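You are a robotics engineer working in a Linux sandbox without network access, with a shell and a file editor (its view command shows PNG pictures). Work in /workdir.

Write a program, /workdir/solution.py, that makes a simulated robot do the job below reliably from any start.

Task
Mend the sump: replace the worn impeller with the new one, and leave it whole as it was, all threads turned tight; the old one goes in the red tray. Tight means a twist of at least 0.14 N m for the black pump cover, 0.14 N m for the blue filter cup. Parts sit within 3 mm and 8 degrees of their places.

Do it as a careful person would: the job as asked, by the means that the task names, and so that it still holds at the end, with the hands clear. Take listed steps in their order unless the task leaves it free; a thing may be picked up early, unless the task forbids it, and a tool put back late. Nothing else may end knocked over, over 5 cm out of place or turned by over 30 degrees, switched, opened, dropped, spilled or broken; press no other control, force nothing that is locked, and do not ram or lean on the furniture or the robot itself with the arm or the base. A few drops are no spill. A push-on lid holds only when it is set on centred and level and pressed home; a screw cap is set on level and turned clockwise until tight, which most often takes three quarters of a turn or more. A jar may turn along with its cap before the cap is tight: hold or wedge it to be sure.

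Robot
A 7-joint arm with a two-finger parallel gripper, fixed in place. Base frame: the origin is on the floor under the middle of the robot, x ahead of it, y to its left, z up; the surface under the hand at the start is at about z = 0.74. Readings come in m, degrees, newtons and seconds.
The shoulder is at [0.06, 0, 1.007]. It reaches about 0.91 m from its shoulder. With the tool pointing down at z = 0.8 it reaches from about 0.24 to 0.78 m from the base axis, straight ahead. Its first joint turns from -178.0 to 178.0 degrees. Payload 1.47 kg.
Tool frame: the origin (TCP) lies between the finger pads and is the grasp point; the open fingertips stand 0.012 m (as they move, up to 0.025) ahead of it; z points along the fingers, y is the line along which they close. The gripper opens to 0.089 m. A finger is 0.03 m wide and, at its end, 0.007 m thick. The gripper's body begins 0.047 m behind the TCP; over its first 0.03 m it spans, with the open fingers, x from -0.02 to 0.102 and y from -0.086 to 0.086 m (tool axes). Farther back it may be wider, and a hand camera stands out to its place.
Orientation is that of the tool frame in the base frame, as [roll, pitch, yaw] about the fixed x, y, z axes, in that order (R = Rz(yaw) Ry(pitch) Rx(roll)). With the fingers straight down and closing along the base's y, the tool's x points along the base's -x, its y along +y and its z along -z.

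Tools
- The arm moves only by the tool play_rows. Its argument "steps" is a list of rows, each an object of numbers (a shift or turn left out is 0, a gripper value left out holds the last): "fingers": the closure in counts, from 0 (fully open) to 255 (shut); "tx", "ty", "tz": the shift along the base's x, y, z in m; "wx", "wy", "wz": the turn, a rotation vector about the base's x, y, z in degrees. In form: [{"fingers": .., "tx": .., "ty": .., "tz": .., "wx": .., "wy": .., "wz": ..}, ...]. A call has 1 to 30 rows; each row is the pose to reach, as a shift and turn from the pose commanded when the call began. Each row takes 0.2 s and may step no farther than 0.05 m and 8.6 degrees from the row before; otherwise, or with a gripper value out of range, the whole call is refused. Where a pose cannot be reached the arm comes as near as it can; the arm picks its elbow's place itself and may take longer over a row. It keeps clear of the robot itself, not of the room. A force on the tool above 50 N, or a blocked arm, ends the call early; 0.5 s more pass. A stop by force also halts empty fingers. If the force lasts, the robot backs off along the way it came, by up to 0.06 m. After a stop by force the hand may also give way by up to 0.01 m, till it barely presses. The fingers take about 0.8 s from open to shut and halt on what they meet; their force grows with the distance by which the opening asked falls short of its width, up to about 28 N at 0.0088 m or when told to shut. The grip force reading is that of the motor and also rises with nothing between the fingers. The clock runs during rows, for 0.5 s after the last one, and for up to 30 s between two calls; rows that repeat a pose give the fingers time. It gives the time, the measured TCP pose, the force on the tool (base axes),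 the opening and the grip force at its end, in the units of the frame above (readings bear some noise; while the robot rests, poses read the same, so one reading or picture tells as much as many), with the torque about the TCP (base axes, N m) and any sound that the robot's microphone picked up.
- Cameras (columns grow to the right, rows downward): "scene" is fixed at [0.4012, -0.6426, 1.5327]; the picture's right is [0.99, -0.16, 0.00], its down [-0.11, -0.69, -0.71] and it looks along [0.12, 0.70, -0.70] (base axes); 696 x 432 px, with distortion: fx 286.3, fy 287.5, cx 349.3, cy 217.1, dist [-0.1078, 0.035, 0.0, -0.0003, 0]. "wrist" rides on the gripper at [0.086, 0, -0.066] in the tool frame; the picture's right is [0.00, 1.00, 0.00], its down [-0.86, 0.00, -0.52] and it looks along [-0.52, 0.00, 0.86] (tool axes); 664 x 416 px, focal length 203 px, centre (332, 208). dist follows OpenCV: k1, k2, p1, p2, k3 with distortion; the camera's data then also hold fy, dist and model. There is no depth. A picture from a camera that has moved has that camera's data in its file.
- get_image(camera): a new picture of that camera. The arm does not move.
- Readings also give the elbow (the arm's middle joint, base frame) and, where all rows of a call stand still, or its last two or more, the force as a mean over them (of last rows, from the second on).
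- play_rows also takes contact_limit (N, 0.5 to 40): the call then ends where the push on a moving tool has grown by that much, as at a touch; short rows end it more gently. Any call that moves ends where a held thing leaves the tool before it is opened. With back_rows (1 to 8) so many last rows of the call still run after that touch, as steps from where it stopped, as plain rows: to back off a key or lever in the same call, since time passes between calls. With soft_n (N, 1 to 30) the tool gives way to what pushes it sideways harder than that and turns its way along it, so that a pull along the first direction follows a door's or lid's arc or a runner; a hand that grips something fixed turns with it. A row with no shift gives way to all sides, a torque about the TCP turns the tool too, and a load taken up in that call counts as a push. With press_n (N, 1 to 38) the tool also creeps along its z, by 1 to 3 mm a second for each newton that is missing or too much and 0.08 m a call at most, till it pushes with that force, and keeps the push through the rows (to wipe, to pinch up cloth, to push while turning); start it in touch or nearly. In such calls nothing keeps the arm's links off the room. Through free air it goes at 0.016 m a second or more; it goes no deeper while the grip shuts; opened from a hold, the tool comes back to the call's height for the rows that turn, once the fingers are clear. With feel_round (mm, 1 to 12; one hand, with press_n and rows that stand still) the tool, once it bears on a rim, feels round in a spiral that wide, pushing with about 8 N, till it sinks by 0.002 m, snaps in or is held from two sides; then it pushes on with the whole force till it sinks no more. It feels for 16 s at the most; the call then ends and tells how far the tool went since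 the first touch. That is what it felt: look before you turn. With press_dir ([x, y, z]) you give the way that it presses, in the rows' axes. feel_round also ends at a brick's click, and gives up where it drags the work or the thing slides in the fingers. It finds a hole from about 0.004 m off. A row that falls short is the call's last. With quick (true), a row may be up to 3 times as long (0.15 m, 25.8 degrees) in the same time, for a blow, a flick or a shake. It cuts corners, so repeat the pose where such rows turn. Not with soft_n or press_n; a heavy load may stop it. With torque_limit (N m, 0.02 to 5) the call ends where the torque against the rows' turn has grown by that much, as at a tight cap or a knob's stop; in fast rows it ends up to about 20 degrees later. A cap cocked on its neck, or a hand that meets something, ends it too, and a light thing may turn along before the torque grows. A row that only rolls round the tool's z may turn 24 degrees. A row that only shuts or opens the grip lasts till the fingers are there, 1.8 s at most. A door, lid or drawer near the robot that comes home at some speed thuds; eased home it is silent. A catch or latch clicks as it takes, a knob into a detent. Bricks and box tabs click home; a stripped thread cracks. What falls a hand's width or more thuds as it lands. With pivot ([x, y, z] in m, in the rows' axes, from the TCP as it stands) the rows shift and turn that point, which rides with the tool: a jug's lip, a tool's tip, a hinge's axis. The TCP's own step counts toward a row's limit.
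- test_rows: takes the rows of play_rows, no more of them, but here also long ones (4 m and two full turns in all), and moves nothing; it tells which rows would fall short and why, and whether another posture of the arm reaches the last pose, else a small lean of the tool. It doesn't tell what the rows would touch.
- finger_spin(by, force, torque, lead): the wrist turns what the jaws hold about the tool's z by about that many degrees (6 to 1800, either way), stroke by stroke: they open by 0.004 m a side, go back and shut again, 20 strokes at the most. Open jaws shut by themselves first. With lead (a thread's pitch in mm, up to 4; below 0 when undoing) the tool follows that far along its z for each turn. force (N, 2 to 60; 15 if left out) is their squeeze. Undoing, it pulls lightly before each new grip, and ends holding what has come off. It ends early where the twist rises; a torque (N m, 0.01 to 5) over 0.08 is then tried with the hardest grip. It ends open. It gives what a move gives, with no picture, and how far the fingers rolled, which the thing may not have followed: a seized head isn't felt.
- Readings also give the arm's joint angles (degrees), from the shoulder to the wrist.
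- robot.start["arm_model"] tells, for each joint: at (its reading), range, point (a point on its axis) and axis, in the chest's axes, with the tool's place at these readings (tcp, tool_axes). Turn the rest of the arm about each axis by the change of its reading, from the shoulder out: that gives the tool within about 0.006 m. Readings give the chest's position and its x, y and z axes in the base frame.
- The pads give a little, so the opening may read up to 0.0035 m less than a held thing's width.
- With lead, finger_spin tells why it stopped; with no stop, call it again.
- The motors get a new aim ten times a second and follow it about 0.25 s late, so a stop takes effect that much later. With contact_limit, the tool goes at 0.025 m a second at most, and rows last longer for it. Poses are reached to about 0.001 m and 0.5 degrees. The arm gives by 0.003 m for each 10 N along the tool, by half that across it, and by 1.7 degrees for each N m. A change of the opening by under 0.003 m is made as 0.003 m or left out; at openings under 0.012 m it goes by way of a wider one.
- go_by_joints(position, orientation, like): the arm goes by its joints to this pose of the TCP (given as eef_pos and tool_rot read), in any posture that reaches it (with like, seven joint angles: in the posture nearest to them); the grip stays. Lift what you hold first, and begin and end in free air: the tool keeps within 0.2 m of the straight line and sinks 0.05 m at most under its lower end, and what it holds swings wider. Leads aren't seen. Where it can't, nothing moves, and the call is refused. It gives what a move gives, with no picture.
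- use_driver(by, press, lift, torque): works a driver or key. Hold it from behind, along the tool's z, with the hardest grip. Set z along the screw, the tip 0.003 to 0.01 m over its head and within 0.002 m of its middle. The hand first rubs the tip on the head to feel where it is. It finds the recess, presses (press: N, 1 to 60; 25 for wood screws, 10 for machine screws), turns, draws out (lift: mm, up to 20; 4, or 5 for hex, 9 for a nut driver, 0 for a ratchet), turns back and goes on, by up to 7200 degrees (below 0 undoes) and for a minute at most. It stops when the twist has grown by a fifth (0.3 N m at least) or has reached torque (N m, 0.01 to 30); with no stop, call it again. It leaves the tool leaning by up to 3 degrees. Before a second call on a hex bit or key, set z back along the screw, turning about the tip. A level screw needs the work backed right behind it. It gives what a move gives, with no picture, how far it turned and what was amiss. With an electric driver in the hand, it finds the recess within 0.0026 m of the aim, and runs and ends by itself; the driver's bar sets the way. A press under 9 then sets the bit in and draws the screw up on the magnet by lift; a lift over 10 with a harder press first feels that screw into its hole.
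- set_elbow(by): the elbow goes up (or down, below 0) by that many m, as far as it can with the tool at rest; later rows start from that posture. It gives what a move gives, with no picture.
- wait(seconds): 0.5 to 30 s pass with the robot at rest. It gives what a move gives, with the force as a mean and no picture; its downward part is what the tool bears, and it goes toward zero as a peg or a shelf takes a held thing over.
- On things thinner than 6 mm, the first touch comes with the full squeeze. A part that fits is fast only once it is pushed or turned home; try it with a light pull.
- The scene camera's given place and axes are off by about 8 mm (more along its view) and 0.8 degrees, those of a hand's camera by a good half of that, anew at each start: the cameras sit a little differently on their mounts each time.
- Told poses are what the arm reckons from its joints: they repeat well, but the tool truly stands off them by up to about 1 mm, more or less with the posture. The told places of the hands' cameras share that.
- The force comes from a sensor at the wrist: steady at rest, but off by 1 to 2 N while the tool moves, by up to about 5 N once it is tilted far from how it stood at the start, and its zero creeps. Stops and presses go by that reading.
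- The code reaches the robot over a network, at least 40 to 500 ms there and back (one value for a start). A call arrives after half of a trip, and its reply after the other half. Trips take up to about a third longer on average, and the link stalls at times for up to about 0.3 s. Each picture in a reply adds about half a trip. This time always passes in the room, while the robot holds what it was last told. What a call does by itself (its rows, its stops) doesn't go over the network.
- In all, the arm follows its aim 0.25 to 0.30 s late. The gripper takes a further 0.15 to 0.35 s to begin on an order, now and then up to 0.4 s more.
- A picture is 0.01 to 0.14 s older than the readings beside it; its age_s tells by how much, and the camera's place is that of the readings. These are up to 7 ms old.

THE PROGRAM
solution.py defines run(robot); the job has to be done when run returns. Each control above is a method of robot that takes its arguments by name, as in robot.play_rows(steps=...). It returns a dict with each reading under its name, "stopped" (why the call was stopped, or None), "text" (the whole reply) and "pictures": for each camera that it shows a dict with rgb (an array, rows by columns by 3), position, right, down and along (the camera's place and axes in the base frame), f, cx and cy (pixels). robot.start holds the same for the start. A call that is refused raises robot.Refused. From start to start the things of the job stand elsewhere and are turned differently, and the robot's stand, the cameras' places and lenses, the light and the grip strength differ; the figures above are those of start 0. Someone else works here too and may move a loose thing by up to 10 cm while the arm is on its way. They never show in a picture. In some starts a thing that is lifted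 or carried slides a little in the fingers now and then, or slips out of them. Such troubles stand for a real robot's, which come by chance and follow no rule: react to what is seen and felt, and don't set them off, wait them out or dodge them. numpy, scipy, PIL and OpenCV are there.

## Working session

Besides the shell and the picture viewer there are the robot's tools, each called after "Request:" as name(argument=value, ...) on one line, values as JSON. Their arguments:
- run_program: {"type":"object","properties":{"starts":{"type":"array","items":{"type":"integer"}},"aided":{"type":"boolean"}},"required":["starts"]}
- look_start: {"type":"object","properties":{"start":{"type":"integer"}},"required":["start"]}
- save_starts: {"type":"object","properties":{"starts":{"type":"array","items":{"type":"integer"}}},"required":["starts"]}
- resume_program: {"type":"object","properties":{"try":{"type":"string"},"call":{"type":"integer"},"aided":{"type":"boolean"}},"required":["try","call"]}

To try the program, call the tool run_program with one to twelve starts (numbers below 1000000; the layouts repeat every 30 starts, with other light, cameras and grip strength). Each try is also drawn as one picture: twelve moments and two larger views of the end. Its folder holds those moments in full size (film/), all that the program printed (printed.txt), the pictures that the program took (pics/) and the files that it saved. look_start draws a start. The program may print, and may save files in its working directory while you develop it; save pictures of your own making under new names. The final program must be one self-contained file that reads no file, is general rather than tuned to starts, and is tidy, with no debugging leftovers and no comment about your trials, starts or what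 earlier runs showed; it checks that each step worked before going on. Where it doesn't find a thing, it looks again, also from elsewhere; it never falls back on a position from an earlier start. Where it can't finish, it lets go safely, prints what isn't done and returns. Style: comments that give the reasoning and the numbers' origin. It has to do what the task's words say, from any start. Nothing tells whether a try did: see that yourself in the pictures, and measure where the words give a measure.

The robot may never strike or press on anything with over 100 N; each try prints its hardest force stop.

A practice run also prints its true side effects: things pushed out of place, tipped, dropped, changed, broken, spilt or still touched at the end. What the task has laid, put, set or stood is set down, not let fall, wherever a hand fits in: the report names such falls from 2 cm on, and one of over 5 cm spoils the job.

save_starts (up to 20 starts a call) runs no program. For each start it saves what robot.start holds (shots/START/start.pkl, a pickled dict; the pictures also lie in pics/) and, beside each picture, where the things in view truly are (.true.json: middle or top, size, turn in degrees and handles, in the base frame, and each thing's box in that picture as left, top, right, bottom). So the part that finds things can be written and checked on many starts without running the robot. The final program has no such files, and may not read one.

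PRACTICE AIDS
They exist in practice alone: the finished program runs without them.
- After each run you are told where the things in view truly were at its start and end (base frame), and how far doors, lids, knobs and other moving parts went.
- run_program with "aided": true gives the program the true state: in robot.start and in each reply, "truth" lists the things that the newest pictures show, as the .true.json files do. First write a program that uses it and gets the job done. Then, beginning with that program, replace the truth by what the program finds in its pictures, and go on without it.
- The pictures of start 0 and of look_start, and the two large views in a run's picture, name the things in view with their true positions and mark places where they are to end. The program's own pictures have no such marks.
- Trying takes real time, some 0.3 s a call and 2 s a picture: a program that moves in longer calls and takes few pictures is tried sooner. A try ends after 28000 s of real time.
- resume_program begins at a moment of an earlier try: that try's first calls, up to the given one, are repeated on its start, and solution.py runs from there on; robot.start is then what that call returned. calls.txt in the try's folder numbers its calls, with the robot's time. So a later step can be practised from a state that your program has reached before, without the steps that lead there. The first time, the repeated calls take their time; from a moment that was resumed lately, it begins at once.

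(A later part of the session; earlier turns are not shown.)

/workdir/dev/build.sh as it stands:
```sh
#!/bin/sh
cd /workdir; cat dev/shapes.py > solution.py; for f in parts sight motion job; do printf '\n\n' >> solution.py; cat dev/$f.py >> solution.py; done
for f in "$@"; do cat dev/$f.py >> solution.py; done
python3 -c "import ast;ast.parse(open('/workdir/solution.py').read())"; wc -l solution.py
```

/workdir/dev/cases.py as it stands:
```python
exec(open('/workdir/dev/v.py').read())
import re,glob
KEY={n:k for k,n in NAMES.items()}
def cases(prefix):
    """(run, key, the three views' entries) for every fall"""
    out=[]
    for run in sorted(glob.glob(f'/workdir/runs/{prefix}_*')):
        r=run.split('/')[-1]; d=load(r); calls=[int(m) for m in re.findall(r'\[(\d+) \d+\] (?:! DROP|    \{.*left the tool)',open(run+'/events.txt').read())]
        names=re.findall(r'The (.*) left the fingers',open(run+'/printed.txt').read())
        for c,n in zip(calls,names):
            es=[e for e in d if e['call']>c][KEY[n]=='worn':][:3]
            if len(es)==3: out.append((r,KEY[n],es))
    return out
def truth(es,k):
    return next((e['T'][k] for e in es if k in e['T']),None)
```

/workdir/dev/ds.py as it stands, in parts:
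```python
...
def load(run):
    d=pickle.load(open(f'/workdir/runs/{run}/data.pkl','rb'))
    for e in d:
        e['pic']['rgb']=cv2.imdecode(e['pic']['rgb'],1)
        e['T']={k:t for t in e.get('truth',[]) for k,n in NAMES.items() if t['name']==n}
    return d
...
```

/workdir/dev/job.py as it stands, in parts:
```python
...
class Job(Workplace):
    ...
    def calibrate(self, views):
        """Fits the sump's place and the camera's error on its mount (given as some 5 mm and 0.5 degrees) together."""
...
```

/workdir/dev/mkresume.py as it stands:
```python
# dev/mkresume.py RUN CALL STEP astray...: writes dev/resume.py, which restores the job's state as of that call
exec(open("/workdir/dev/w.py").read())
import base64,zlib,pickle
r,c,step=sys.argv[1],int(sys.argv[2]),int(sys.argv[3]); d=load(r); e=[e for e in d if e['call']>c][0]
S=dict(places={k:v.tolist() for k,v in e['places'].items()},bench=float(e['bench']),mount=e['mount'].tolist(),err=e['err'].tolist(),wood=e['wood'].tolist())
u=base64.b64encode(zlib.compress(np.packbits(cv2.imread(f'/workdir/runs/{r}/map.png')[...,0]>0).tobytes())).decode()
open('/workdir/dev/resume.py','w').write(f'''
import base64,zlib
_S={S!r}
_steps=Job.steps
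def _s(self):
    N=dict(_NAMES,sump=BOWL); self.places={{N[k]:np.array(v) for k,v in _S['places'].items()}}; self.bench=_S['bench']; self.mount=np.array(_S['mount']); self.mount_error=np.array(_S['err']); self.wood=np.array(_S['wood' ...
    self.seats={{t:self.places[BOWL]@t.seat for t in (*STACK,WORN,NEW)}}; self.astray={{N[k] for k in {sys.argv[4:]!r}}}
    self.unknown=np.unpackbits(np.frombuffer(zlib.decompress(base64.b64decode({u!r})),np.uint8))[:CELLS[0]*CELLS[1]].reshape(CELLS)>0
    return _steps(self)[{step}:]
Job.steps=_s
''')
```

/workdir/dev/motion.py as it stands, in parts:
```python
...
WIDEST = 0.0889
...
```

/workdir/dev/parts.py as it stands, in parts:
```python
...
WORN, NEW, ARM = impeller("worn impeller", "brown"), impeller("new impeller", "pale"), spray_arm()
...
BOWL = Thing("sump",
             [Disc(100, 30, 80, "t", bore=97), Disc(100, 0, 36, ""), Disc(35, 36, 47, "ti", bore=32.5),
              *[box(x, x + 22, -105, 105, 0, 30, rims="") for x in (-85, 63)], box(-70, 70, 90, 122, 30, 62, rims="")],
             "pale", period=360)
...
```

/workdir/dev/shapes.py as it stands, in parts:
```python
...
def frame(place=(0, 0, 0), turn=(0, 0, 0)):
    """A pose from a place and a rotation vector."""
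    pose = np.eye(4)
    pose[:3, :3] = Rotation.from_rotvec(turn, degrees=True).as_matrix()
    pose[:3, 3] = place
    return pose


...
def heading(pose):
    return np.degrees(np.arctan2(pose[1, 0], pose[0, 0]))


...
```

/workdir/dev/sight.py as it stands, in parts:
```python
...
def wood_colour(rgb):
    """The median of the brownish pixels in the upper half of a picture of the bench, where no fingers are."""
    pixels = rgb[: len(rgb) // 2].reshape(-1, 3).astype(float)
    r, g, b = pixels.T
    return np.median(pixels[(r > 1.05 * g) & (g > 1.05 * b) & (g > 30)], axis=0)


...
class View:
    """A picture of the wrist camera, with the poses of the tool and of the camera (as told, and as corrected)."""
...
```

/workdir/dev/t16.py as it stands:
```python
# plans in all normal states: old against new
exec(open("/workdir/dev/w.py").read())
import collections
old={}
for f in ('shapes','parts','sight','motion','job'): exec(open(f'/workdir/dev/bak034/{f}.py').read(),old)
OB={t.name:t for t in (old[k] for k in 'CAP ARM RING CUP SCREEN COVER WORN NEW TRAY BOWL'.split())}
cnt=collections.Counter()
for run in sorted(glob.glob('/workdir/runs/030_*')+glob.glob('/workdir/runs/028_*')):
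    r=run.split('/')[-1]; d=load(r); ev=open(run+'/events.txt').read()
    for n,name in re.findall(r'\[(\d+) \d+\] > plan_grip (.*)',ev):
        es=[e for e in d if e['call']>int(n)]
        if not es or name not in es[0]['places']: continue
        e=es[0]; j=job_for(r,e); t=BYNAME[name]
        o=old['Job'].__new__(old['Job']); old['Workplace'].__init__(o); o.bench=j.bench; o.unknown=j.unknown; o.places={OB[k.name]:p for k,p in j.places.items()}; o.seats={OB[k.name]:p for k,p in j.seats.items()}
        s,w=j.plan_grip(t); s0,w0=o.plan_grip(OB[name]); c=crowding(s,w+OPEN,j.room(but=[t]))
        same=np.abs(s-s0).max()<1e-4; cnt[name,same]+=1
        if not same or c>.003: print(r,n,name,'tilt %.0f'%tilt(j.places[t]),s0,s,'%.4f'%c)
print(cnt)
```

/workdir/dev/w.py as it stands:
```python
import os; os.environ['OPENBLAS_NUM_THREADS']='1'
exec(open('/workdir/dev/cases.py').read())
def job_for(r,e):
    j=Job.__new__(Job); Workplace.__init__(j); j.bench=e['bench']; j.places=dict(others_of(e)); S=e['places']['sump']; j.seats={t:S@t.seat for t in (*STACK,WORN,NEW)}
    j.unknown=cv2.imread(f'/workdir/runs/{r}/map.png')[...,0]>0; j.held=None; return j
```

Request:
resume_program(try="037_start47", call=563, aided=true)

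```text
start 47: the program ran to its end; ended at 2125 s after 310 calls; force stops 0; side effects: none; picture: runs/038_start47/film.png
truly, at the start (base frame, m): new impeller middle [0.385, -0.436, 0.752], turned 76.0 degrees; steel screen middle [0.65, -0.36, 0.821], turned -90.0 degrees; yellow bearing ring middle [0.65, -0.36, 0.85], turned -90.0 degrees; grey spray arm middle [0.65, -0.36, 0.864], turned -90.0 degrees; black pump cover middle [0.65, -0.36, 0.83], turned -90.0 degrees; blue filter cup middle [0.584, -0.36, 0.805], turned -90.0 degrees; red hub cap middle [0.65, -0.36, 0.882], turned -90.0 degrees; sump tray top [0.76, -0.06, 0.744], turned -90.0 degrees
truly, at the end (base frame, m): steel screen middle [0.65, -0.361, 0.821], turned -90.0 degrees; grey spray arm middle [0.65, -0.36, 0.864], turned -90.0 degrees; black pump cover middle [0.65, -0.36, 0.83], turned 154.0 degrees; blue filter cup middle [0.584, -0.36, 0.805], turned -93.0 degrees; red hub cap middle [0.65, -0.36, 0.882], turned -49.0 degrees; worn impeller middle [0.764, -0.061, 0.756], turned -95.0 degrees; sump tray top [0.76, -0.06, 0.744], turned -90.0 degrees; red tray middle [0.76, -0.06, 0.752], turned -90.0 degrees
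The black pump cover is tight: 0.30 N m after 362 degrees.
Trouble: the steel screen has moved.
The blue filter cup is tight: 0.43 N m after 360 degrees.
The grey spray arm left the fingers.
The sump is mended and whole; the worn impeller lies in the red tray.
```

```bash
cd /workdir; python3 dev/mkresume.py 037_start49 603 13 "grey spray arm"; sh dev/build.sh harness resume
```

```text
1707 solution.py
```

Request:
resume_program(try="037_start49", call=603, aided=true)

```text
start 49: the program ran to its end; ended at 1711 s after 125 calls; force stops 0; side effects: none; picture: runs/039_start49/film.png
truly, at the start (base frame, m): new impeller middle [0.613, -0.39, 0.752], turned -44.0 degrees; steel screen middle [0.65, -0.21, 0.821], turned -90.0 degrees; yellow bearing ring middle [0.65, -0.21, 0.85], turned -90.0 degrees; grey spray arm middle [0.65, -0.21, 0.864], turned -90.0 degrees; black pump cover middle [0.65, -0.21, 0.83], turned -90.0 degrees; blue filter cup middle [0.584, -0.21, 0.805], turned -90.0 degrees; red hub cap middle [0.65, -0.21, 0.882], turned -90.0 degrees; sump tray top [0.76, 0.09, 0.744], turned -90.0 degrees
truly, at the end (base frame, m): steel screen middle [0.651, -0.21, 0.821], turned -90.0 degrees; grey spray arm middle [0.65, -0.211, 0.864], turned 90.0 degrees; blue filter cup middle [0.584, -0.21, 0.805], turned -92.0 degrees; red hub cap middle [0.65, -0.21, 0.882], turned -71.0 degrees; worn impeller middle [0.759, 0.089, 0.756], turned 37.0 degrees; sump tray top [0.76, 0.09, 0.744], turned -90.0 degrees; red tray middle [0.76, 0.09, 0.752], turned -90.0 degrees
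The sump is mended and whole; the worn impeller lies in the red tray.
```

```bash
cd /workdir; tail -12 runs/037_start48/calls.txt; python3 dev/mkresume.py 037_start48 688 15; sh dev/build.sh harness resume
```

```text
682 1526.5 s play_rows
683 1527.5 s play_rows
684 1528.5 s play_rows
685 1529.5 s play_rows
686 1530.5 s play_rows
687 1531.4 s play_rows
688 1535.4 s play_rows
689 1535.5 s get_image
690 1537.1 s play_rows
691 1537.2 s get_image
692 1539.0 s play_rows
693 1540.3 s play_rows
1707 solution.py
```

Request:
resume_program(try="037_start48", call=692, aided=true)

```text
start 48: the program crashed; ended at 1539 s after 0 calls; force stops 0; side effects: none; picture: runs/040_start48/film.png
truly, at the start (base frame, m): new impeller middle [0.625, -0.333, 0.752], turned 143.0 degrees; steel screen middle [0.65, -0.16, 0.821], turned -90.0 degrees; yellow bearing ring middle [0.65, -0.16, 0.85], turned -90.0 degrees; grey spray arm middle [0.65, -0.16, 0.864], turned -90.0 degrees; black pump cover middle [0.65, -0.16, 0.83], turned -90.0 degrees; blue filter cup middle [0.584, -0.16, 0.805], turned -90.0 degrees; red hub cap middle [0.65, -0.16, 0.882], turned -90.0 degrees; sump tray top [0.76, 0.14, 0.744], turned -90.0 degrees
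truly, at the end (base frame, m): steel screen middle [0.65, -0.16, 0.821], turned -90.0 degrees; grey spray arm middle [0.651, -0.16, 0.864], turned -106.0 degrees; blue filter cup middle [0.584, -0.16, 0.805], turned -95.0 degrees; red hub cap middle [0.65, -0.16, 0.882], turned -68.0 degrees; worn impeller middle [0.76, 0.14, 0.756], turned 12.0 degrees; sump tray top [0.76, 0.14, 0.744], turned -90.0 degrees; red tray middle [0.76, 0.14, 0.752], turned -90.0 degrees
Traceback (most recent call last):
  File "solution.py", line 1695, in run
    try: _run(_Spy(robot))
         ~~~~^^^^^^^^^^^^^
  File "solution.py", line 1638, in run
    job = Job(robot)
  File "solution.py", line 1691, in _i
    def _i(self,r): _init(self,r); _st['job']=self
                    ~~~~~^^^^^^^^
  File "solution.py", line 1032, in __init__
    self.mount = np.linalg.inv(pose_of(self.arm.stance)) @ camera_pose(robot.start["pictures"]["wrist"])
                                                                       ~~~~~~~~~~~~~~~~~~~~~~~^^^^^^^^^
KeyError: 'wrist'

During handling of the above exception, another exception occurred:

Traceback (most recent call last):
  File "solution.py", line 1697, in run
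    pickle.dump(_st['data'],open('data.pkl','wb')); j=_st['job']; cv2.imwrite('map.png',np.dstack([j.unknown*255,np.clip((j.heights(0)-j.bench)*3000,0,255),j.unknown*0]).astype(np.uint8))
                                                                                                   ^^^^^^^^^
AttributeError: 'NoneType' object has no attribute 'unknown'
```

Request:
resume_program(try="037_start48", call=691, aided=true)

```text
start 48: the program ran to its end; ended at 1568 s after 21 calls; force stops 0; side effects: none; picture: runs/041_start48/film.png
truly, at the start (base frame, m): new impeller middle [0.625, -0.333, 0.752], turned 143.0 degrees; steel screen middle [0.65, -0.16, 0.821], turned -90.0 degrees; yellow bearing ring middle [0.65, -0.16, 0.85], turned -90.0 degrees; grey spray arm middle [0.65, -0.16, 0.864], turned -90.0 degrees; black pump cover middle [0.65, -0.16, 0.83], turned -90.0 degrees; blue filter cup middle [0.584, -0.16, 0.805], turned -90.0 degrees; red hub cap middle [0.65, -0.16, 0.882], turned -90.0 degrees; sump tray top [0.76, 0.14, 0.744], turned -90.0 degrees
truly, at the end (base frame, m): steel screen middle [0.65, -0.16, 0.821], turned -90.0 degrees; grey spray arm middle [0.65, -0.16, 0.864], turned -89.0 degrees; black pump cover middle [0.65, -0.16, 0.83], turned -100.0 degrees; blue filter cup middle [0.584, -0.16, 0.805], turned -95.0 degrees; red hub cap middle [0.65, -0.16, 0.882], turned -68.0 degrees; worn impeller middle [0.76, 0.14, 0.756], turned 12.0 degrees; sump tray top [0.76, 0.14, 0.744], turned -90.0 degrees; red tray middle [0.76, 0.14, 0.752], turned -90.0 degrees
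The sump is mended and whole; the worn impeller lies in the red tray.
```

```bash
cd /workdir; sh dev/build.sh; awk 'length>120' solution.py; python3 -m pyflakes solution.py 2>&1 | head; python3 - <<'EOF'
import re,ast,collections
s=open('/workdir/solution.py').read(); t=ast.parse(s)
names=[n.name for n in ast.walk(t) if isinstance(n,(ast.FunctionDef,ast.ClassDef))]+[x.id for n in t.body if isinstance(n,ast.Assign) for tg in n.targets for x in ast.walk(tg) if isinstance(x,ast.Name)]
print('used once:',[n for n in names if len(re.findall(r'\b'+n+r'\b',s))<2])
used={n.id for n in ast.walk(t) if isinstance(n,ast.Name)}
print('BLADES' in used, [w for w in ('open(','pickle','truth','debug','TODO') if w in s])
EOF
grep -n -i "trial\|start [0-9]\|earlier run\|practice" solution.py; python3 dev/t16.py; mkdir -p dev/bak042; cp dev/{shapes,parts,sight,motion,job}.py solution.py dev/bak042/
```

```text
1652 solution.py
python3.13: No module named pyflakes
used once: []
False []
Counter({('blue filter cup', np.True_): 77, ('black pump cover', np.True_): 71, ('steel screen', np.True_): 51, ('yellow bearing ring', np.True_): 50, ('red hub cap', np.True_): 49, ('grey spray arm', np.True_): 49, ('new impeller', np.True_): 30, ('worn impeller', np.True_): 23})
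```

Request:
run_program(starts=[72,73,74,75,76,77,78,79,80,81,82,83])

```text
start 72: the program ran to its end; ended at 930 s after 447 calls; force stops 0; side effects: none; picture: runs/042_start72/film.png
truly, at the start (base frame, m): new impeller middle [0.571, -0.378, 0.752], turned 53.0 degrees; steel screen middle [0.65, -0.16, 0.821], turned -90.0 degrees; grey spray arm middle [0.65, -0.16, 0.864], turned -90.0 degrees; blue filter cup middle [0.584, -0.16, 0.805], turned -90.0 degrees; red hub cap middle [0.65, -0.16, 0.882], turned -90.0 degrees; sump tray top [0.76, 0.14, 0.744], turned -90.0 degrees
truly, at the end (base frame, m): steel screen middle [0.65, -0.161, 0.821], turned -90.0 degrees; grey spray arm middle [0.65, -0.161, 0.864], turned -90.0 degrees; blue filter cup middle [0.584, -0.16, 0.805], turned -86.0 degrees; red hub cap middle [0.65, -0.16, 0.882], turned -90.0 degrees; worn impeller middle [0.76, 0.142, 0.756], turned 12.0 degrees; sump tray top [0.76, 0.14, 0.744], turned -90.0 degrees; red tray middle [0.76, 0.14, 0.752], turned -90.0 degrees
The black pump cover is tight: 0.26 N m after 355 degrees.
The blue filter cup is tight: 0.26 N m after 354 degrees.
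Trouble: the yellow bearing ring has moved.
The sump is mended and whole; the worn impeller lies in the red tray.

start 73: the program ran to its end; ended at 988 s after 476 calls; force stops 0; side effects: none; picture: runs/042_start73/film.png
truly, at the start (base frame, m): new impeller middle [0.482, -0.33, 0.752], turned -144.0 degrees; steel screen middle [0.65, -0.26, 0.821], turned -90.0 degrees; yellow bearing ring middle [0.65, -0.26, 0.85], turned -90.0 degrees; grey spray arm middle [0.65, -0.26, 0.864], turned -90.0 degrees; black pump cover middle [0.65, -0.26, 0.83], turned -90.0 degrees; blue filter cup middle [0.584, -0.26, 0.805], turned -90.0 degrees; red hub cap middle [0.65, -0.26, 0.882], turned -90.0 degrees; sump tray top [0.76, 0.04, 0.744], turned -90.0 degrees
truly, at the end (base frame, m): steel screen middle [0.65, -0.26, 0.821], turned -90.0 degrees; grey spray arm middle [0.65, -0.26, 0.864], turned -90.0 degrees; blue filter cup middle [0.584, -0.26, 0.805], turned -93.0 degrees; red hub cap middle [0.65, -0.26, 0.882], turned -90.0 degrees; worn impeller middle [0.76, 0.041, 0.756], turned 3.0 degrees; sump tray top [0.76, 0.04, 0.744], turned -90.0 degrees; red tray middle [0.76, 0.04, 0.752], turned -90.0 degrees
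Trouble: something is in the way under the yellow bearing ring.
The yellow bearing ring left the fingers.
The black pump cover is tight: 0.26 N m after 362 degrees.
The blue filter cup is tight: 0.36 N m after 361 degrees.
The sump is mended and whole; the worn impeller lies in the red tray.

start 74: the program ran to its end; ended at 893 s after 439 calls; force stops 0; side effects: none; picture: runs/042_start74/film.png
truly, at the start (base frame, m): new impeller middle [0.443, -0.148, 0.752], turned -46.0 degrees; steel screen middle [0.65, -0.21, 0.821], turned -90.0 degrees; grey spray arm middle [0.65, -0.21, 0.864], turned -90.0 degrees; black pump cover middle [0.65, -0.21, 0.83], turned -90.0 degrees; blue filter cup middle [0.584, -0.21, 0.805], turned -90.0 degrees; red hub cap middle [0.65, -0.21, 0.882], turned -90.0 degrees; sump tray top [0.76, 0.09, 0.744], turned -90.0 degrees
truly, at the end (base frame, m): steel screen middle [0.65, -0.21, 0.821], turned -90.0 degrees; grey spray arm middle [0.65, -0.211, 0.864], turned -90.0 degrees; black pump cover middle [0.65, -0.21, 0.83], turned -88.0 degrees; blue filter cup middle [0.584, -0.21, 0.805], turned -93.0 degrees; red hub cap middle [0.65, -0.21, 0.882], turned -90.0 degrees; worn impeller middle [0.76, 0.089, 0.756], turned 7.0 degrees; sump tray top [0.76, 0.09, 0.744], turned -90.0 degrees; red tray middle [0.76, 0.09, 0.752], turned -90.0 degrees
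The black pump cover is tight: 0.26 N m after 356 degrees.
The blue filter cup is tight: 0.44 N m after 360 degrees.
The sump is mended and whole; the worn impeller lies in the red tray.

start 75: the program ran to its end; ended at 971 s after 468 calls; force stops 0; side effects: none; picture: runs/042_start75/film.png
truly, at the start (base frame, m): new impeller middle [0.4, -0.283, 0.752], turned -55.0 degrees; steel screen middle [0.65, -0.26, 0.821], turned -90.0 degrees; yellow bearing ring middle [0.65, -0.26, 0.85], turned -90.0 degrees; grey spray arm middle [0.65, -0.26, 0.864], turned -90.0 degrees; black pump cover middle [0.65, -0.26, 0.83], turned -90.0 degrees; blue filter cup middle [0.584, -0.26, 0.805], turned -90.0 degrees; red hub cap middle [0.65, -0.26, 0.882], turned -90.0 degrees; sump tray top [0.76, 0.04, 0.744], turned -90.0 degrees
truly, at the end (base frame, m): steel screen middle [0.65, -0.26, 0.821], turned -90.0 degrees; grey spray arm middle [0.65, -0.261, 0.864], turned -90.0 degrees; black pump cover middle [0.65, -0.26, 0.83], turned -94.0 degrees; blue filter cup middle [0.584, -0.26, 0.805], turned -95.0 degrees; red hub cap middle [0.65, -0.26, 0.882], turned -90.0 degrees; worn impeller middle [0.76, 0.041, 0.756], turned 2.0 degrees; sump tray top [0.76, 0.04, 0.744], turned -90.0 degrees; red tray middle [0.76, 0.04, 0.752], turned -90.0 degrees
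The black pump cover is tight: 0.38 N m after 362 degrees.
The blue filter cup is tight: 0.35 N m after 362 degrees.
The grey spray arm left the fingers.
The sump is mended and whole; the worn impeller lies in the red tray.

start 76: the program ran to its end; ended at 894 s after 463 calls; force stops 0; side effects: none; picture: runs/042_start76/film.png
truly, at the start (base frame, m): new impeller middle [0.446, -0.429, 0.752], turned 65.0 degrees; steel screen middle [0.65, -0.36, 0.821], turned -90.0 degrees; yellow bearing ring middle [0.65, -0.36, 0.85], turned -90.0 degrees; grey spray arm middle [0.65, -0.36, 0.864], turned -90.0 degrees; black pump cover middle [0.65, -0.36, 0.83], turned -90.0 degrees; blue filter cup middle [0.584, -0.36, 0.805], turned -90.0 degrees; red hub cap middle [0.65, -0.36, 0.882], turned -90.0 degrees; sump tray top [0.76, -0.06, 0.744], turned -90.0 degrees
truly, at the end (base frame, m): steel screen middle [0.65, -0.36, 0.821], turned -90.0 degrees; grey spray arm middle [0.65, -0.361, 0.864], turned -90.0 degrees; black pump cover middle [0.65, -0.36, 0.83], turned -90.0 degrees; blue filter cup middle [0.584, -0.36, 0.805], turned -88.0 degrees; red hub cap middle [0.65, -0.36, 0.882], turned -90.0 degrees; worn impeller middle [0.761, -0.059, 0.756], turned -5.0 degrees; sump tray top [0.76, -0.06, 0.744], turned -90.0 degrees; red tray middle [0.76, -0.06, 0.752], turned -90.0 degrees
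The black pump cover is tight: 0.26 N m after 358 degrees.
The blue filter cup is tight: 0.26 N m after 355 degrees.
The sump is mended and whole; the worn impeller lies in the red tray.

start 77: the program ran to its end; ended at 1025 s after 511 calls; force stops 0; side effects: none; picture: runs/042_start77/film.png
truly, at the start (base frame, m): new impeller middle [0.385, -0.436, 0.752], turned 76.0 degrees; steel screen middle [0.65, -0.36, 0.821], turned -90.0 degrees; yellow bearing ring middle [0.65, -0.36, 0.85], turned -90.0 degrees; grey spray arm middle [0.65, -0.36, 0.864], turned -90.0 degrees; black pump cover middle [0.65, -0.36, 0.83], turned -90.0 degrees; blue filter cup middle [0.584, -0.36, 0.805], turned -90.0 degrees; red hub cap middle [0.65, -0.36, 0.882], turned -90.0 degrees; sump tray top [0.76, -0.06, 0.744], turned -90.0 degrees
truly, at the end (base frame, m): steel screen middle [0.649, -0.36, 0.821], turned -90.0 degrees; grey spray arm middle [0.649, -0.36, 0.864], turned -90.0 degrees; black pump cover middle [0.65, -0.36, 0.83], turned -91.0 degrees; blue filter cup middle [0.584, -0.36, 0.805], turned -88.0 degrees; red hub cap middle [0.65, -0.36, 0.882], turned -80.0 degrees; worn impeller middle [0.76, -0.06, 0.756], turned -5.0 degrees; sump tray top [0.76, -0.06, 0.744], turned -90.0 degrees; red tray middle [0.76, -0.06, 0.752], turned -90.0 degrees
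The new impeller left the fingers.
The black pump cover is tight: 0.26 N m after 360 degrees.
The blue filter cup is tight: 0.26 N m after 355 degrees.
The red hub cap left the fingers.
The sump is mended and whole; the worn impeller lies in the red tray.

start 78: the program ran to its end; ended at 883 s after 437 calls; force stops 0; side effects: none; picture: runs/042_start78/film.png
truly, at the start (base frame, m): new impeller middle [0.625, -0.333, 0.752], turned 143.0 degrees; steel screen middle [0.65, -0.16, 0.821], turned -90.0 degrees; yellow bearing ring middle [0.65, -0.16, 0.85], turned -90.0 degrees; grey spray arm middle [0.65, -0.16, 0.864], turned -90.0 degrees; black pump cover middle [0.65, -0.16, 0.83], turned -90.0 degrees; blue filter cup middle [0.584, -0.16, 0.805], turned -90.0 degrees; red hub cap middle [0.65, -0.16, 0.882], turned -90.0 degrees; sump tray top [0.76, 0.14, 0.744], turned -90.0 degrees
truly, at the end (base frame, m): steel screen middle [0.65, -0.16, 0.821], turned -90.0 degrees; yellow bearing ring middle [0.65, -0.16, 0.85], turned -91.0 degrees; grey spray arm middle [0.65, -0.16, 0.864], turned -90.0 degrees; black pump cover middle [0.65, -0.16, 0.83], turned -88.0 degrees; blue filter cup middle [0.584, -0.16, 0.805], turned -86.0 degrees; red hub cap middle [0.65, -0.16, 0.882], turned -90.0 degrees; worn impeller middle [0.758, 0.141, 0.756], turned 11.0 degrees; sump tray top [0.76, 0.14, 0.744], turned -90.0 degrees; red tray middle [0.76, 0.14, 0.752], turned -90.0 degrees
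The black pump cover is tight: 0.26 N m after 356 degrees.
The blue filter cup is tight: 0.26 N m after 354 degrees.
The sump is mended and whole; the worn impeller lies in the red tray.

start 79: the program ran to its end; ended at 754 s after 429 calls; force stops 0; side effects: none; picture: runs/042_start79/film.png
truly, at the start (base frame, m): new impeller middle [0.613, -0.39, 0.752], turned -44.0 degrees; steel screen middle [0.65, -0.21, 0.821], turned -90.0 degrees; yellow bearing ring middle [0.65, -0.21, 0.85], turned -90.0 degrees; grey spray arm middle [0.65, -0.21, 0.864], turned -90.0 degrees; black pump cover middle [0.65, -0.21, 0.83], turned -90.0 degrees; blue filter cup middle [0.584, -0.21, 0.805], turned -90.0 degrees; red hub cap middle [0.65, -0.21, 0.882], turned -90.0 degrees; sump tray top [0.76, 0.09, 0.744], turned -90.0 degrees
truly, at the end (base frame, m): steel screen middle [0.65, -0.21, 0.821], turned -90.0 degrees; grey spray arm middle [0.65, -0.21, 0.864], turned -90.0 degrees; black pump cover middle [0.65, -0.21, 0.83], turned -87.0 degrees; blue filter cup middle [0.584, -0.21, 0.805], turned -90.0 degrees; red hub cap middle [0.65, -0.21, 0.882], turned -90.0 degrees; worn impeller middle [0.759, 0.09, 0.756], turned 7.0 degrees; sump tray top [0.76, 0.09, 0.744], turned -90.0 degrees; red tray middle [0.76, 0.09, 0.752], turned -90.0 degrees
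The black pump cover is tight: 0.26 N m after 356 degrees.
The blue filter cup is tight: 0.26 N m after 357 degrees.
The sump is mended and whole; the worn impeller lies in the red tray.

start 80: the program ran to its end; ended at 895 s after 446 calls; force stops 0; side effects: none; picture: runs/042_start80/film.png
truly, at the start (base frame, m): new impeller middle [0.597, -0.456, 0.752], turned 153.0 degrees; steel screen middle [0.65, -0.26, 0.821], turned -90.0 degrees; yellow bearing ring middle [0.65, -0.26, 0.85], turned -90.0 degrees; grey spray arm middle [0.65, -0.26, 0.864], turned -90.0 degrees; black pump cover middle [0.65, -0.26, 0.83], turned -90.0 degrees; blue filter cup middle [0.584, -0.26, 0.805], turned -90.0 degrees; red hub cap middle [0.65, -0.26, 0.882], turned -90.0 degrees; sump tray top [0.76, 0.04, 0.744], turned -90.0 degrees
truly, at the end (base frame, m): steel screen middle [0.65, -0.26, 0.821], turned -90.0 degrees; grey spray arm middle [0.651, -0.26, 0.864], turned -90.0 degrees; blue filter cup middle [0.584, -0.26, 0.805], turned -93.0 degrees; red hub cap middle [0.65, -0.26, 0.882], turned -91.0 degrees; worn impeller middle [0.759, 0.049, 0.756], turned 3.0 degrees; sump tray top [0.76, 0.04, 0.744], turned -90.0 degrees; red tray middle [0.76, 0.04, 0.752], turned -90.0 degrees
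The black pump cover is tight: 0.45 N m after 362 degrees.
The blue filter cup is tight: 0.39 N m after 361 degrees.
The sump is mended and whole; the worn impeller lies in the red tray.

start 81: the program ran to its end; ended at 3304 s after 1158 calls; force stops 0; side effects: none; picture: runs/042_start81/film.png
truly, at the start (base frame, m): new impeller middle [0.488, -0.371, 0.752], turned 66.0 degrees; steel screen middle [0.65, -0.26, 0.821], turned -90.0 degrees; yellow bearing ring middle [0.65, -0.26, 0.85], turned -90.0 degrees; grey spray arm middle [0.65, -0.26, 0.864], turned -90.0 degrees; black pump cover middle [0.65, -0.26, 0.83], turned -90.0 degrees; blue filter cup middle [0.584, -0.26, 0.805], turned -90.0 degrees; red hub cap middle [0.65, -0.26, 0.882], turned -90.0 degrees; sump tray top [0.76, 0.04, 0.744], turned -90.0 degrees
truly, at the end (base frame, m): steel screen middle [0.65, -0.26, 0.821], turned -90.0 degrees; yellow bearing ring middle [0.65, -0.26, 0.85], turned -91.0 degrees; grey spray arm middle [0.45, -0.154, 0.748], turned -90.0 degrees; black pump cover middle [0.65, -0.26, 0.83], turned -87.0 degrees; blue filter cup middle [0.584, -0.26, 0.805], turned -93.0 degrees; red hub cap middle [0.45, -0.154, 0.764], turned -76.0 degrees; worn impeller middle [0.763, 0.042, 0.756], turned 2.0 degrees; sump tray top [0.76, 0.04, 0.744], turned -90.0 degrees; red tray middle [0.76, 0.04, 0.752], turned -90.0 degrees
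Trouble: the new impeller does not sit right.
Trouble: the new impeller does not sit right.
Trouble: the new impeller does not sit right.
Trouble: the black pump cover does not sit right.
The black pump cover is tight: 0.26 N m after 358 degrees.
The blue filter cup is tight: 0.49 N m after 362 degrees.
Trouble: the yellow bearing ring did not go on.
Trouble: the yellow bearing ring did not go on.
Trouble: the red hub cap has moved.
Trouble: the red hub cap does not sit right.
Trouble: the red hub cap does not sit right.
Trouble: the red hub cap did not go on.
Trouble: the red hub cap does not sit right.
Trouble: the red hub cap did not go on.
Trouble: the red hub cap does not sit right.
Trouble: the red hub cap does not sit right.
Trouble: the red hub cap does not sit right.
Trouble: the red hub cap does not sit right.
Trouble: the red hub cap is not to be found.
Trouble: the red hub cap has moved.
Trouble: the red hub cap is not to be found.
Trouble: the red hub cap has moved.
Trouble: the red hub cap has moved.
Trouble: the red hub cap has moved.
Trouble: the red hub cap has moved.
Trouble: the red hub cap is not to be found.
Trouble: the red hub cap has moved.
Trouble: the red hub cap has moved.
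Giving up: the red hub cap has moved. Not done: taking the hub cap out; fitting the grey spray arm; fitting the red hub cap and pressing it home; making sure that the spray arm points as it did; making sure that the worn impeller is still in the tray.

start 82: the program ran to its end; ended at 888 s after 458 calls; force stops 0; side effects: none; picture: runs/042_start82/film.png
truly, at the start (base frame, m): new impeller middle [0.525, -0.487, 0.752], turned -107.0 degrees; steel screen middle [0.65, -0.31, 0.821], turned -90.0 degrees; yellow bearing ring middle [0.65, -0.31, 0.85], turned -90.0 degrees; grey spray arm middle [0.65, -0.31, 0.864], turned -90.0 degrees; black pump cover middle [0.65, -0.31, 0.83], turned -90.0 degrees; blue filter cup middle [0.584, -0.31, 0.805], turned -90.0 degrees; red hub cap middle [0.65, -0.31, 0.882], turned -90.0 degrees; sump tray top [0.76, -0.01, 0.744], turned -90.0 degrees
truly, at the end (base frame, m): steel screen middle [0.65, -0.31, 0.821], turned -90.0 degrees; yellow bearing ring middle [0.65, -0.311, 0.85], turned -90.0 degrees; grey spray arm middle [0.65, -0.31, 0.864], turned -91.0 degrees; black pump cover middle [0.65, -0.31, 0.83], turned -93.0 degrees; blue filter cup middle [0.584, -0.31, 0.805], turned -93.0 degrees; red hub cap middle [0.65, -0.31, 0.882], turned -90.0 degrees; worn impeller middle [0.759, -0.011, 0.756], turned -1.0 degrees; sump tray top [0.76, -0.01, 0.744], turned -90.0 degrees; red tray middle [0.76, -0.01, 0.752], turned -90.0 degrees
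The black pump cover is tight: 0.47 N m after 361 degrees.
The blue filter cup is tight: 0.35 N m after 362 degrees.
The sump is mended and whole; the worn impeller lies in the red tray.

start 83: the program ran to its end; ended at 797 s after 434 calls; force stops 0; side effects: none; picture: runs/042_start83/film.png
truly, at the start (base frame, m): new impeller middle [0.485, -0.537, 0.752], turned 166.0 degrees; steel screen middle [0.65, -0.36, 0.821], turned -90.0 degrees; yellow bearing ring middle [0.65, -0.36, 0.85], turned -90.0 degrees; grey spray arm middle [0.65, -0.36, 0.864], turned -90.0 degrees; black pump cover middle [0.65, -0.36, 0.83], turned -90.0 degrees; blue filter cup middle [0.584, -0.36, 0.805], turned -90.0 degrees; red hub cap middle [0.65, -0.36, 0.882], turned -90.0 degrees; sump tray top [0.76, -0.06, 0.744], turned -90.0 degrees
truly, at the end (base frame, m): steel screen middle [0.649, -0.361, 0.821], turned -91.0 degrees; yellow bearing ring middle [0.65, -0.361, 0.85], turned -90.0 degrees; grey spray arm middle [0.65, -0.361, 0.864], turned -90.0 degrees; black pump cover middle [0.65, -0.36, 0.83], turned -87.0 degrees; blue filter cup middle [0.584, -0.36, 0.805], turned -87.0 degrees; red hub cap middle [0.65, -0.36, 0.882], turned -91.0 degrees; worn impeller middle [0.759, -0.061, 0.756], turned -4.0 degrees; sump tray top [0.76, -0.06, 0.744], turned -90.0 degrees; red tray middle [0.76, -0.06, 0.752], turned -90.0 degrees
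The black pump cover is tight: 0.26 N m after 354 degrees.
The blue filter cup is tight: 0.26 N m after 354 degrees.
The sump is mended and whole; the worn impeller lies in the red tray.
```

View /workdir/runs/042_start81/film.png

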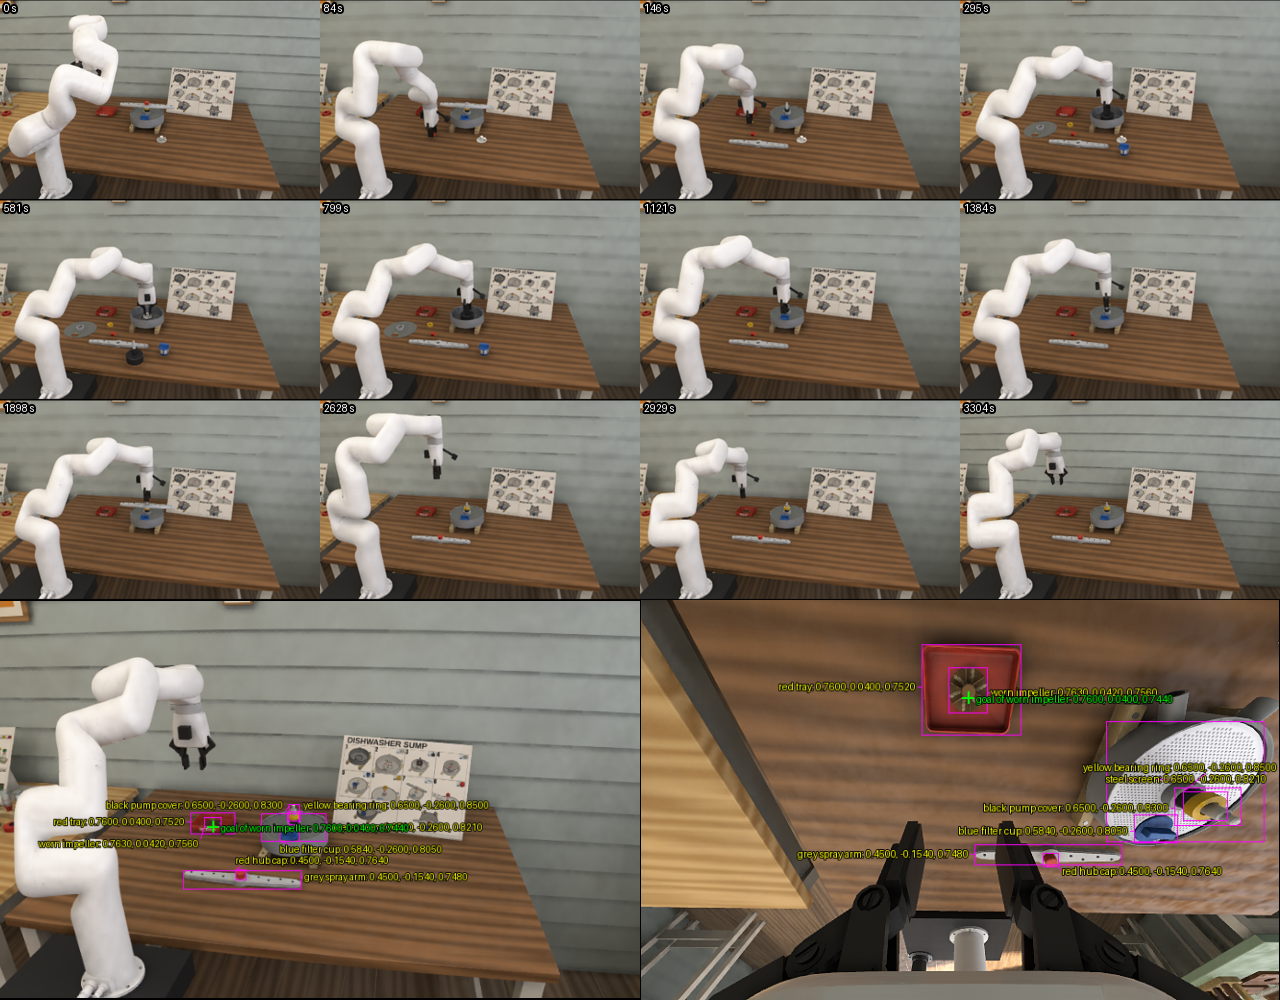

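```bash
cd /workdir; ls runs/042_start81 runs/042_start81/pics | head -30; ls runs/042_start81/pics | wc -l; sed -n 1,60p runs/042_start81/calls.txt | tr '\n' ';' | cut -c1-1500
```

```text
runs/042_start81:
calls.txt
film
film.png
pics
printed.txt
solution.py

runs/042_start81/pics:
000_scene.json
000_scene.png
000_wrist.json
000_wrist.png
004_wrist.json
004_wrist.png
007_wrist.json
007_wrist.png
009_wrist.json
009_wrist.png
012_wrist.json
012_wrist.png
014_wrist.json
014_wrist.png
017_wrist.json
017_wrist.png
030_wrist.json
030_wrist.png
032_wrist.json
032_wrist.png
037_wrist.json
642
1 6.7 s go_by_joints;2 8.1 s play_rows;3 8.5 s get_image;4 14.3 s play_rows;5 14.8 s get_image;6 18.0 s play_rows;7 18.5 s get_image;8 23.7 s play_rows;9 24.2 s get_image;10 28.0 s play_rows;11 28.4 s get_image;12 30.9 s play_rows;13 31.4 s get_image;14 40.6 s play_rows;15 42.5 s play_rows;16 43.7 s play_rows;17 46.7 s play_rows;18 48.1 s play_rows;19 53.8 s play_rows;20 55.4 s play_rows;21 61.2 s play_rows;22 61.7 s get_image;23 63.8 s play_rows;24 64.3 s get_image;25 66.4 s play_rows;26 69.2 s play_rows;27 71.2 s play_rows;28 71.7 s get_image;29 74.0 s play_rows;30 77.7 s play_rows;31 78.2 s get_image;32 82.5 s play_rows;33 84.0 s play_rows;34 85.6 s play_rows;35 88.5 s play_rows;36 88.9 s get_image;37 93.1 s play_rows;38 93.5 s get_image;39 96.5 s play_rows;40 96.9 s get_image;41 98.9 s play_rows;42 102.3 s play_rows;43 104.4 s play_rows;44 104.9 s get_image;45 107.8 s play_rows;46 112.0 s play_rows;47 112.5 s get_image;48 116.9 s play_rows;49 118.7 s play_rows;50 120.3 s play_rows;51 123.1 s play_rows;52 123.5 s get_image;53 128.5 s play_rows;54 129.0 s get_image;55 131.7 s play_rows;56 132.2 s get_image;57 134.1 s play_rows;58 137.2 s play_rows;59 139.6 s play_rows;60 140.1 s get_image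;
```

```bash
cd /workdir; cat runs/042_start81/pics/007_wrist.json | cut -c1-600; echo; ls runs/042_start81/pics | grep png | head -24 | tr '\n' ' '; sed -n 1,40p dev/ds.py; python3 -c "
from PIL import Image
import glob
fs=sorted(glob.glob('/workdir/runs/042_start81/pics/*_wrist.png'))[1:7]
im=[Image.open(f) for f in fs]; W,H=im[0].size; M=Image.new('RGB',(W*3,H*2))
for i,x in enumerate(im): M.paste(x,(i%3*W,i//3*H))
M.save('/tmp/m81.png')"
```

```text
{"position": [0.6299, -0.3405, 1.0248], "right": [-0.9975, 0.0696, -0.0016], "down": [0.0588, 0.8547, 0.5158], "along": [0.0373, 0.5144, -0.8567], "f": 202.6, "cx": 332.0, "cy": 208.0, "age_s": 0.034}

000_scene.png 000_wrist.png 004_wrist.png 007_wrist.png 009_wrist.png 012_wrist.png 014_wrist.png 017_wrist.png 030_wrist.png 032_wrist.png 037_wrist.png 042_wrist.png 048_wrist.png 051_wrist.png 053_wrist.png 059_wrist.png 063_wrist.png 069_wrist.png 072_wrist.png 074_wrist.png 079_wrist.png 083_wrist.png 089_wrist.png 091_wrist.png import pickle,glob,cv2,numpy as np
NAMES=dict(cap='red hub cap',arm='grey spray arm',ring='yellow bearing ring',cup='blue filter cup',screen='steel screen',cover='black pump cover',worn='worn impeller',new='new impeller',tray='red tray',leaflet='sump leaflet')
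RUNS=['020_start5','020_start7']+['021_start%d'%s for s in (0,8,9,10,11,12,13,14,15,16)]
def load(run):
    d=pickle.load(open(f'/workdir/runs/{run}/data.pkl','rb'))
    for e in d:
        e['pic']['rgb']=cv2.imdecode(e['pic']['rgb'],1)
        e['T']={k:t for t in e.get('truth',[]) for k,n in NAMES.items() if t['name']==n}
    return d
def sheet(ims,cols,out='/tmp/m.png',sc=1):
    ims=[cv2.resize(i,None,fx=sc,fy=sc,interpolation=cv2.INTER_CUBIC) if sc!=1 else i for i in ims]
    h=max(i.shape[0] for i in ims); w=max(i.shape[1] for i in ims); W=np.zeros((h*((len(ims)+cols-1)//cols),w*cols,3),np.uint8)
    for k,i in enumerate(ims): W[(k//cols)*h:(k//cols)*h+i.shape[0],(k%cols)*w:(k%cols)*w+i.shape[1]]=i if i.ndim==3 else i[...,None]
    cv2.imwrite(out,W[...,::-1])
```

View /tmp/m81.png

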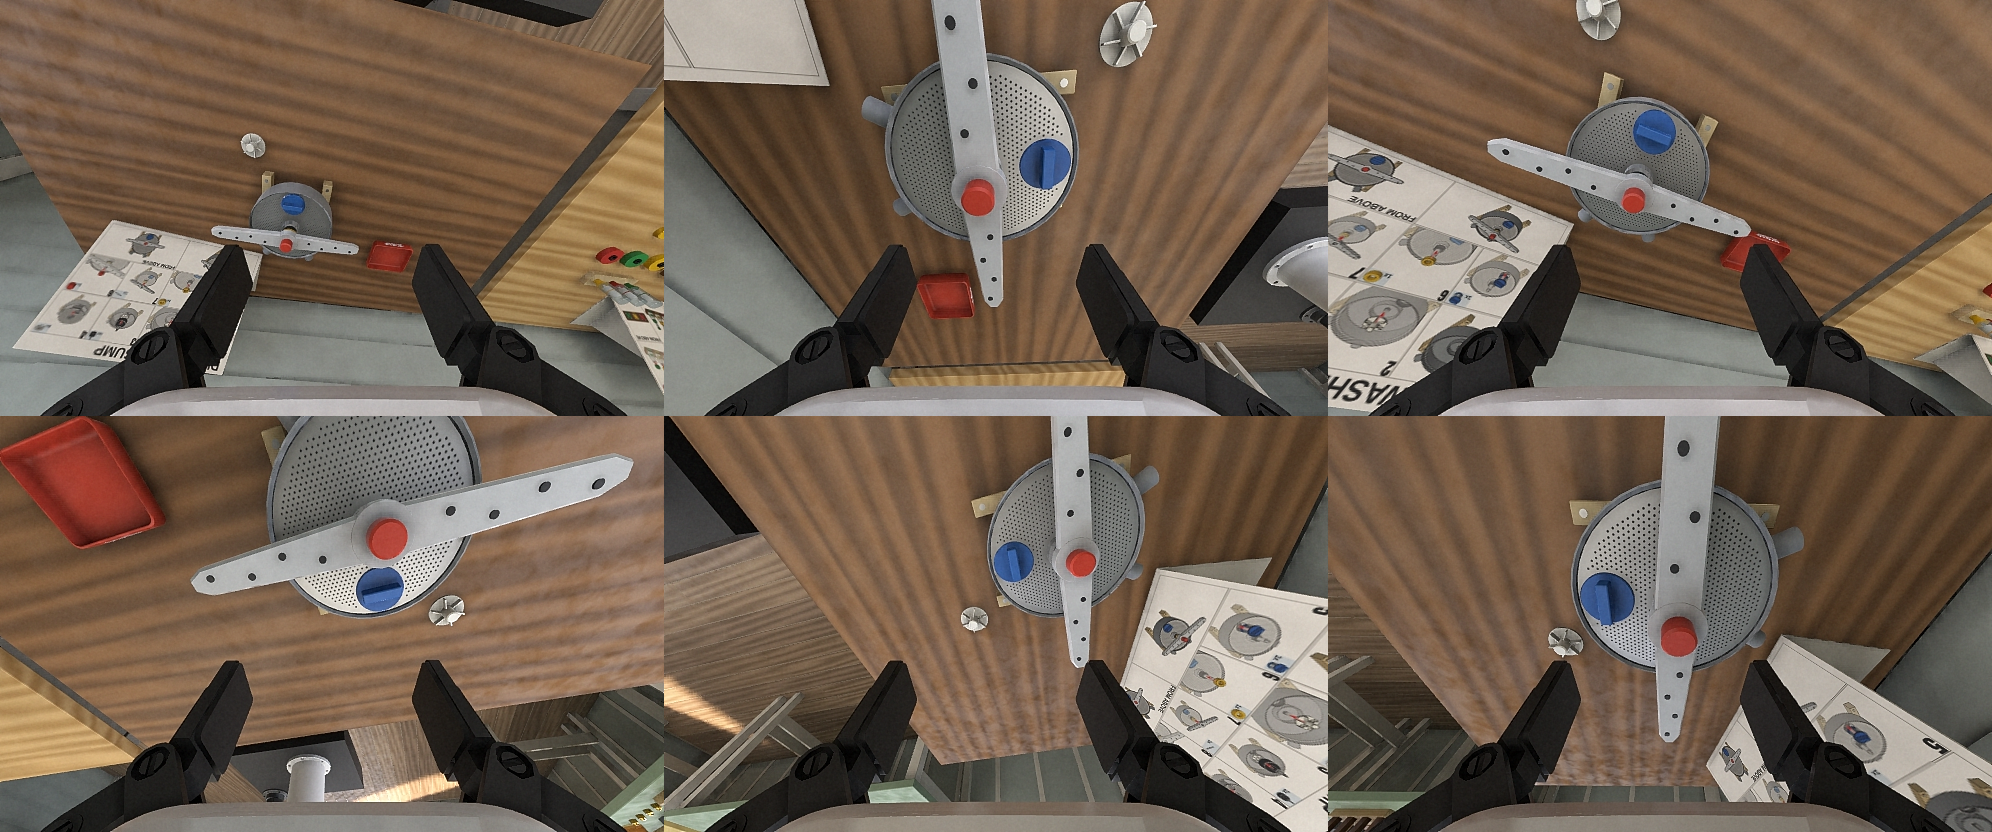

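Request:
save_starts(starts=[81])

```text
shots/81: start.pkl, pics/000_scene.true.json, pics/000_wrist.true.json
```

```bash
cd /workdir; cat > dev/t30.py <<'EOF'
exec(open("/workdir/dev/w.py").read())
import json
from PIL import Image
R='/workdir/runs/042_start81/pics/'
def pic(f):
    p=json.load(open(f[:-4]+'.json')); p['rgb']=np.array(Image.open(f).convert('RGB')); return p
fs=sorted(glob.glob(R+'*_wrist.png'))
start=pickle.load(open('/workdir/shots/81/start.pkl','rb'))
class Rb: pass
rb=Rb(); rb.start=start; j=Job(rb); print(j.mount)
P=[pic(f) for f in fs[1:7]]; j.wood=wood_colour(P[0]['rgb']); V=[View(p,j.mount,WIDEST,j.wood) for p in P]
j.places[ARM]=frame([.65,-.26,.856],(0,0,-90))
for b in (.74,.7415,.743):
    j.bench=b; j.calibrate(V[1:]); print(b,j.places[BOWL][:3,3]*1e3,heading(j.places[BOWL]),j.mount_error[:3,3]*1e3,Rotation.from_matrix(j.mount_error[:3,:3]).as_rotvec(degrees=True))
for f in fs[7:22]:
    v=View(pic(f),j.mount,.05,j.wood); print(f[-13:],v.tool[:3,3]*1e3)
EOF
python3 dev/t30.py
```

```text
[[ 0.002 -0.856 -0.518  0.087]
 [ 1.     0.001  0.002  0.   ]
 [-0.002 -0.518  0.856 -0.065]
 [ 0.     0.     0.     1.   ]]
0.74 [ 649.771 -259.842  740.   ] -90.23273702006155 [0.615 3.804 2.777] [-0.112 -0.227  0.336]
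0.7415 [ 649.767 -259.843  741.5  ] -90.24062371999962 [0.593 4.582 1.497] [-0.111 -0.223  0.34 ]
0.743 [ 649.766 -259.834  743.   ] -90.22360075442602 [0.579 5.36  0.215] [-0.112 -0.215  0.328]
030_wrist.png [ 650.345 -260.901  950.133]
032_wrist.png [ 649.593 -258.734  929.67 ]
037_wrist.png [ 650.096 -257.593  900.089]
042_wrist.png [500.243 -91.855 792.239]
048_wrist.png [499.946 -90.556 900.331]
051_wrist.png [ 649.282 -260.696  931.113]
053_wrist.png [ 650.147 -258.417  921.977]
059_wrist.png [ 649.574 -258.466  881.746]
063_wrist.png [ 409.819 -151.413  791.116]
069_wrist.png [ 409.991 -150.124  900.017]
072_wrist.png [ 649.574 -261.224  915.666]
074_wrist.png [ 649.915 -259.169  908.614]
079_wrist.png [ 650.202 -258.875  870.506]
083_wrist.png [600.727 -41.326 791.364]
089_wrist.png [599.783 -40.139 899.606]
```

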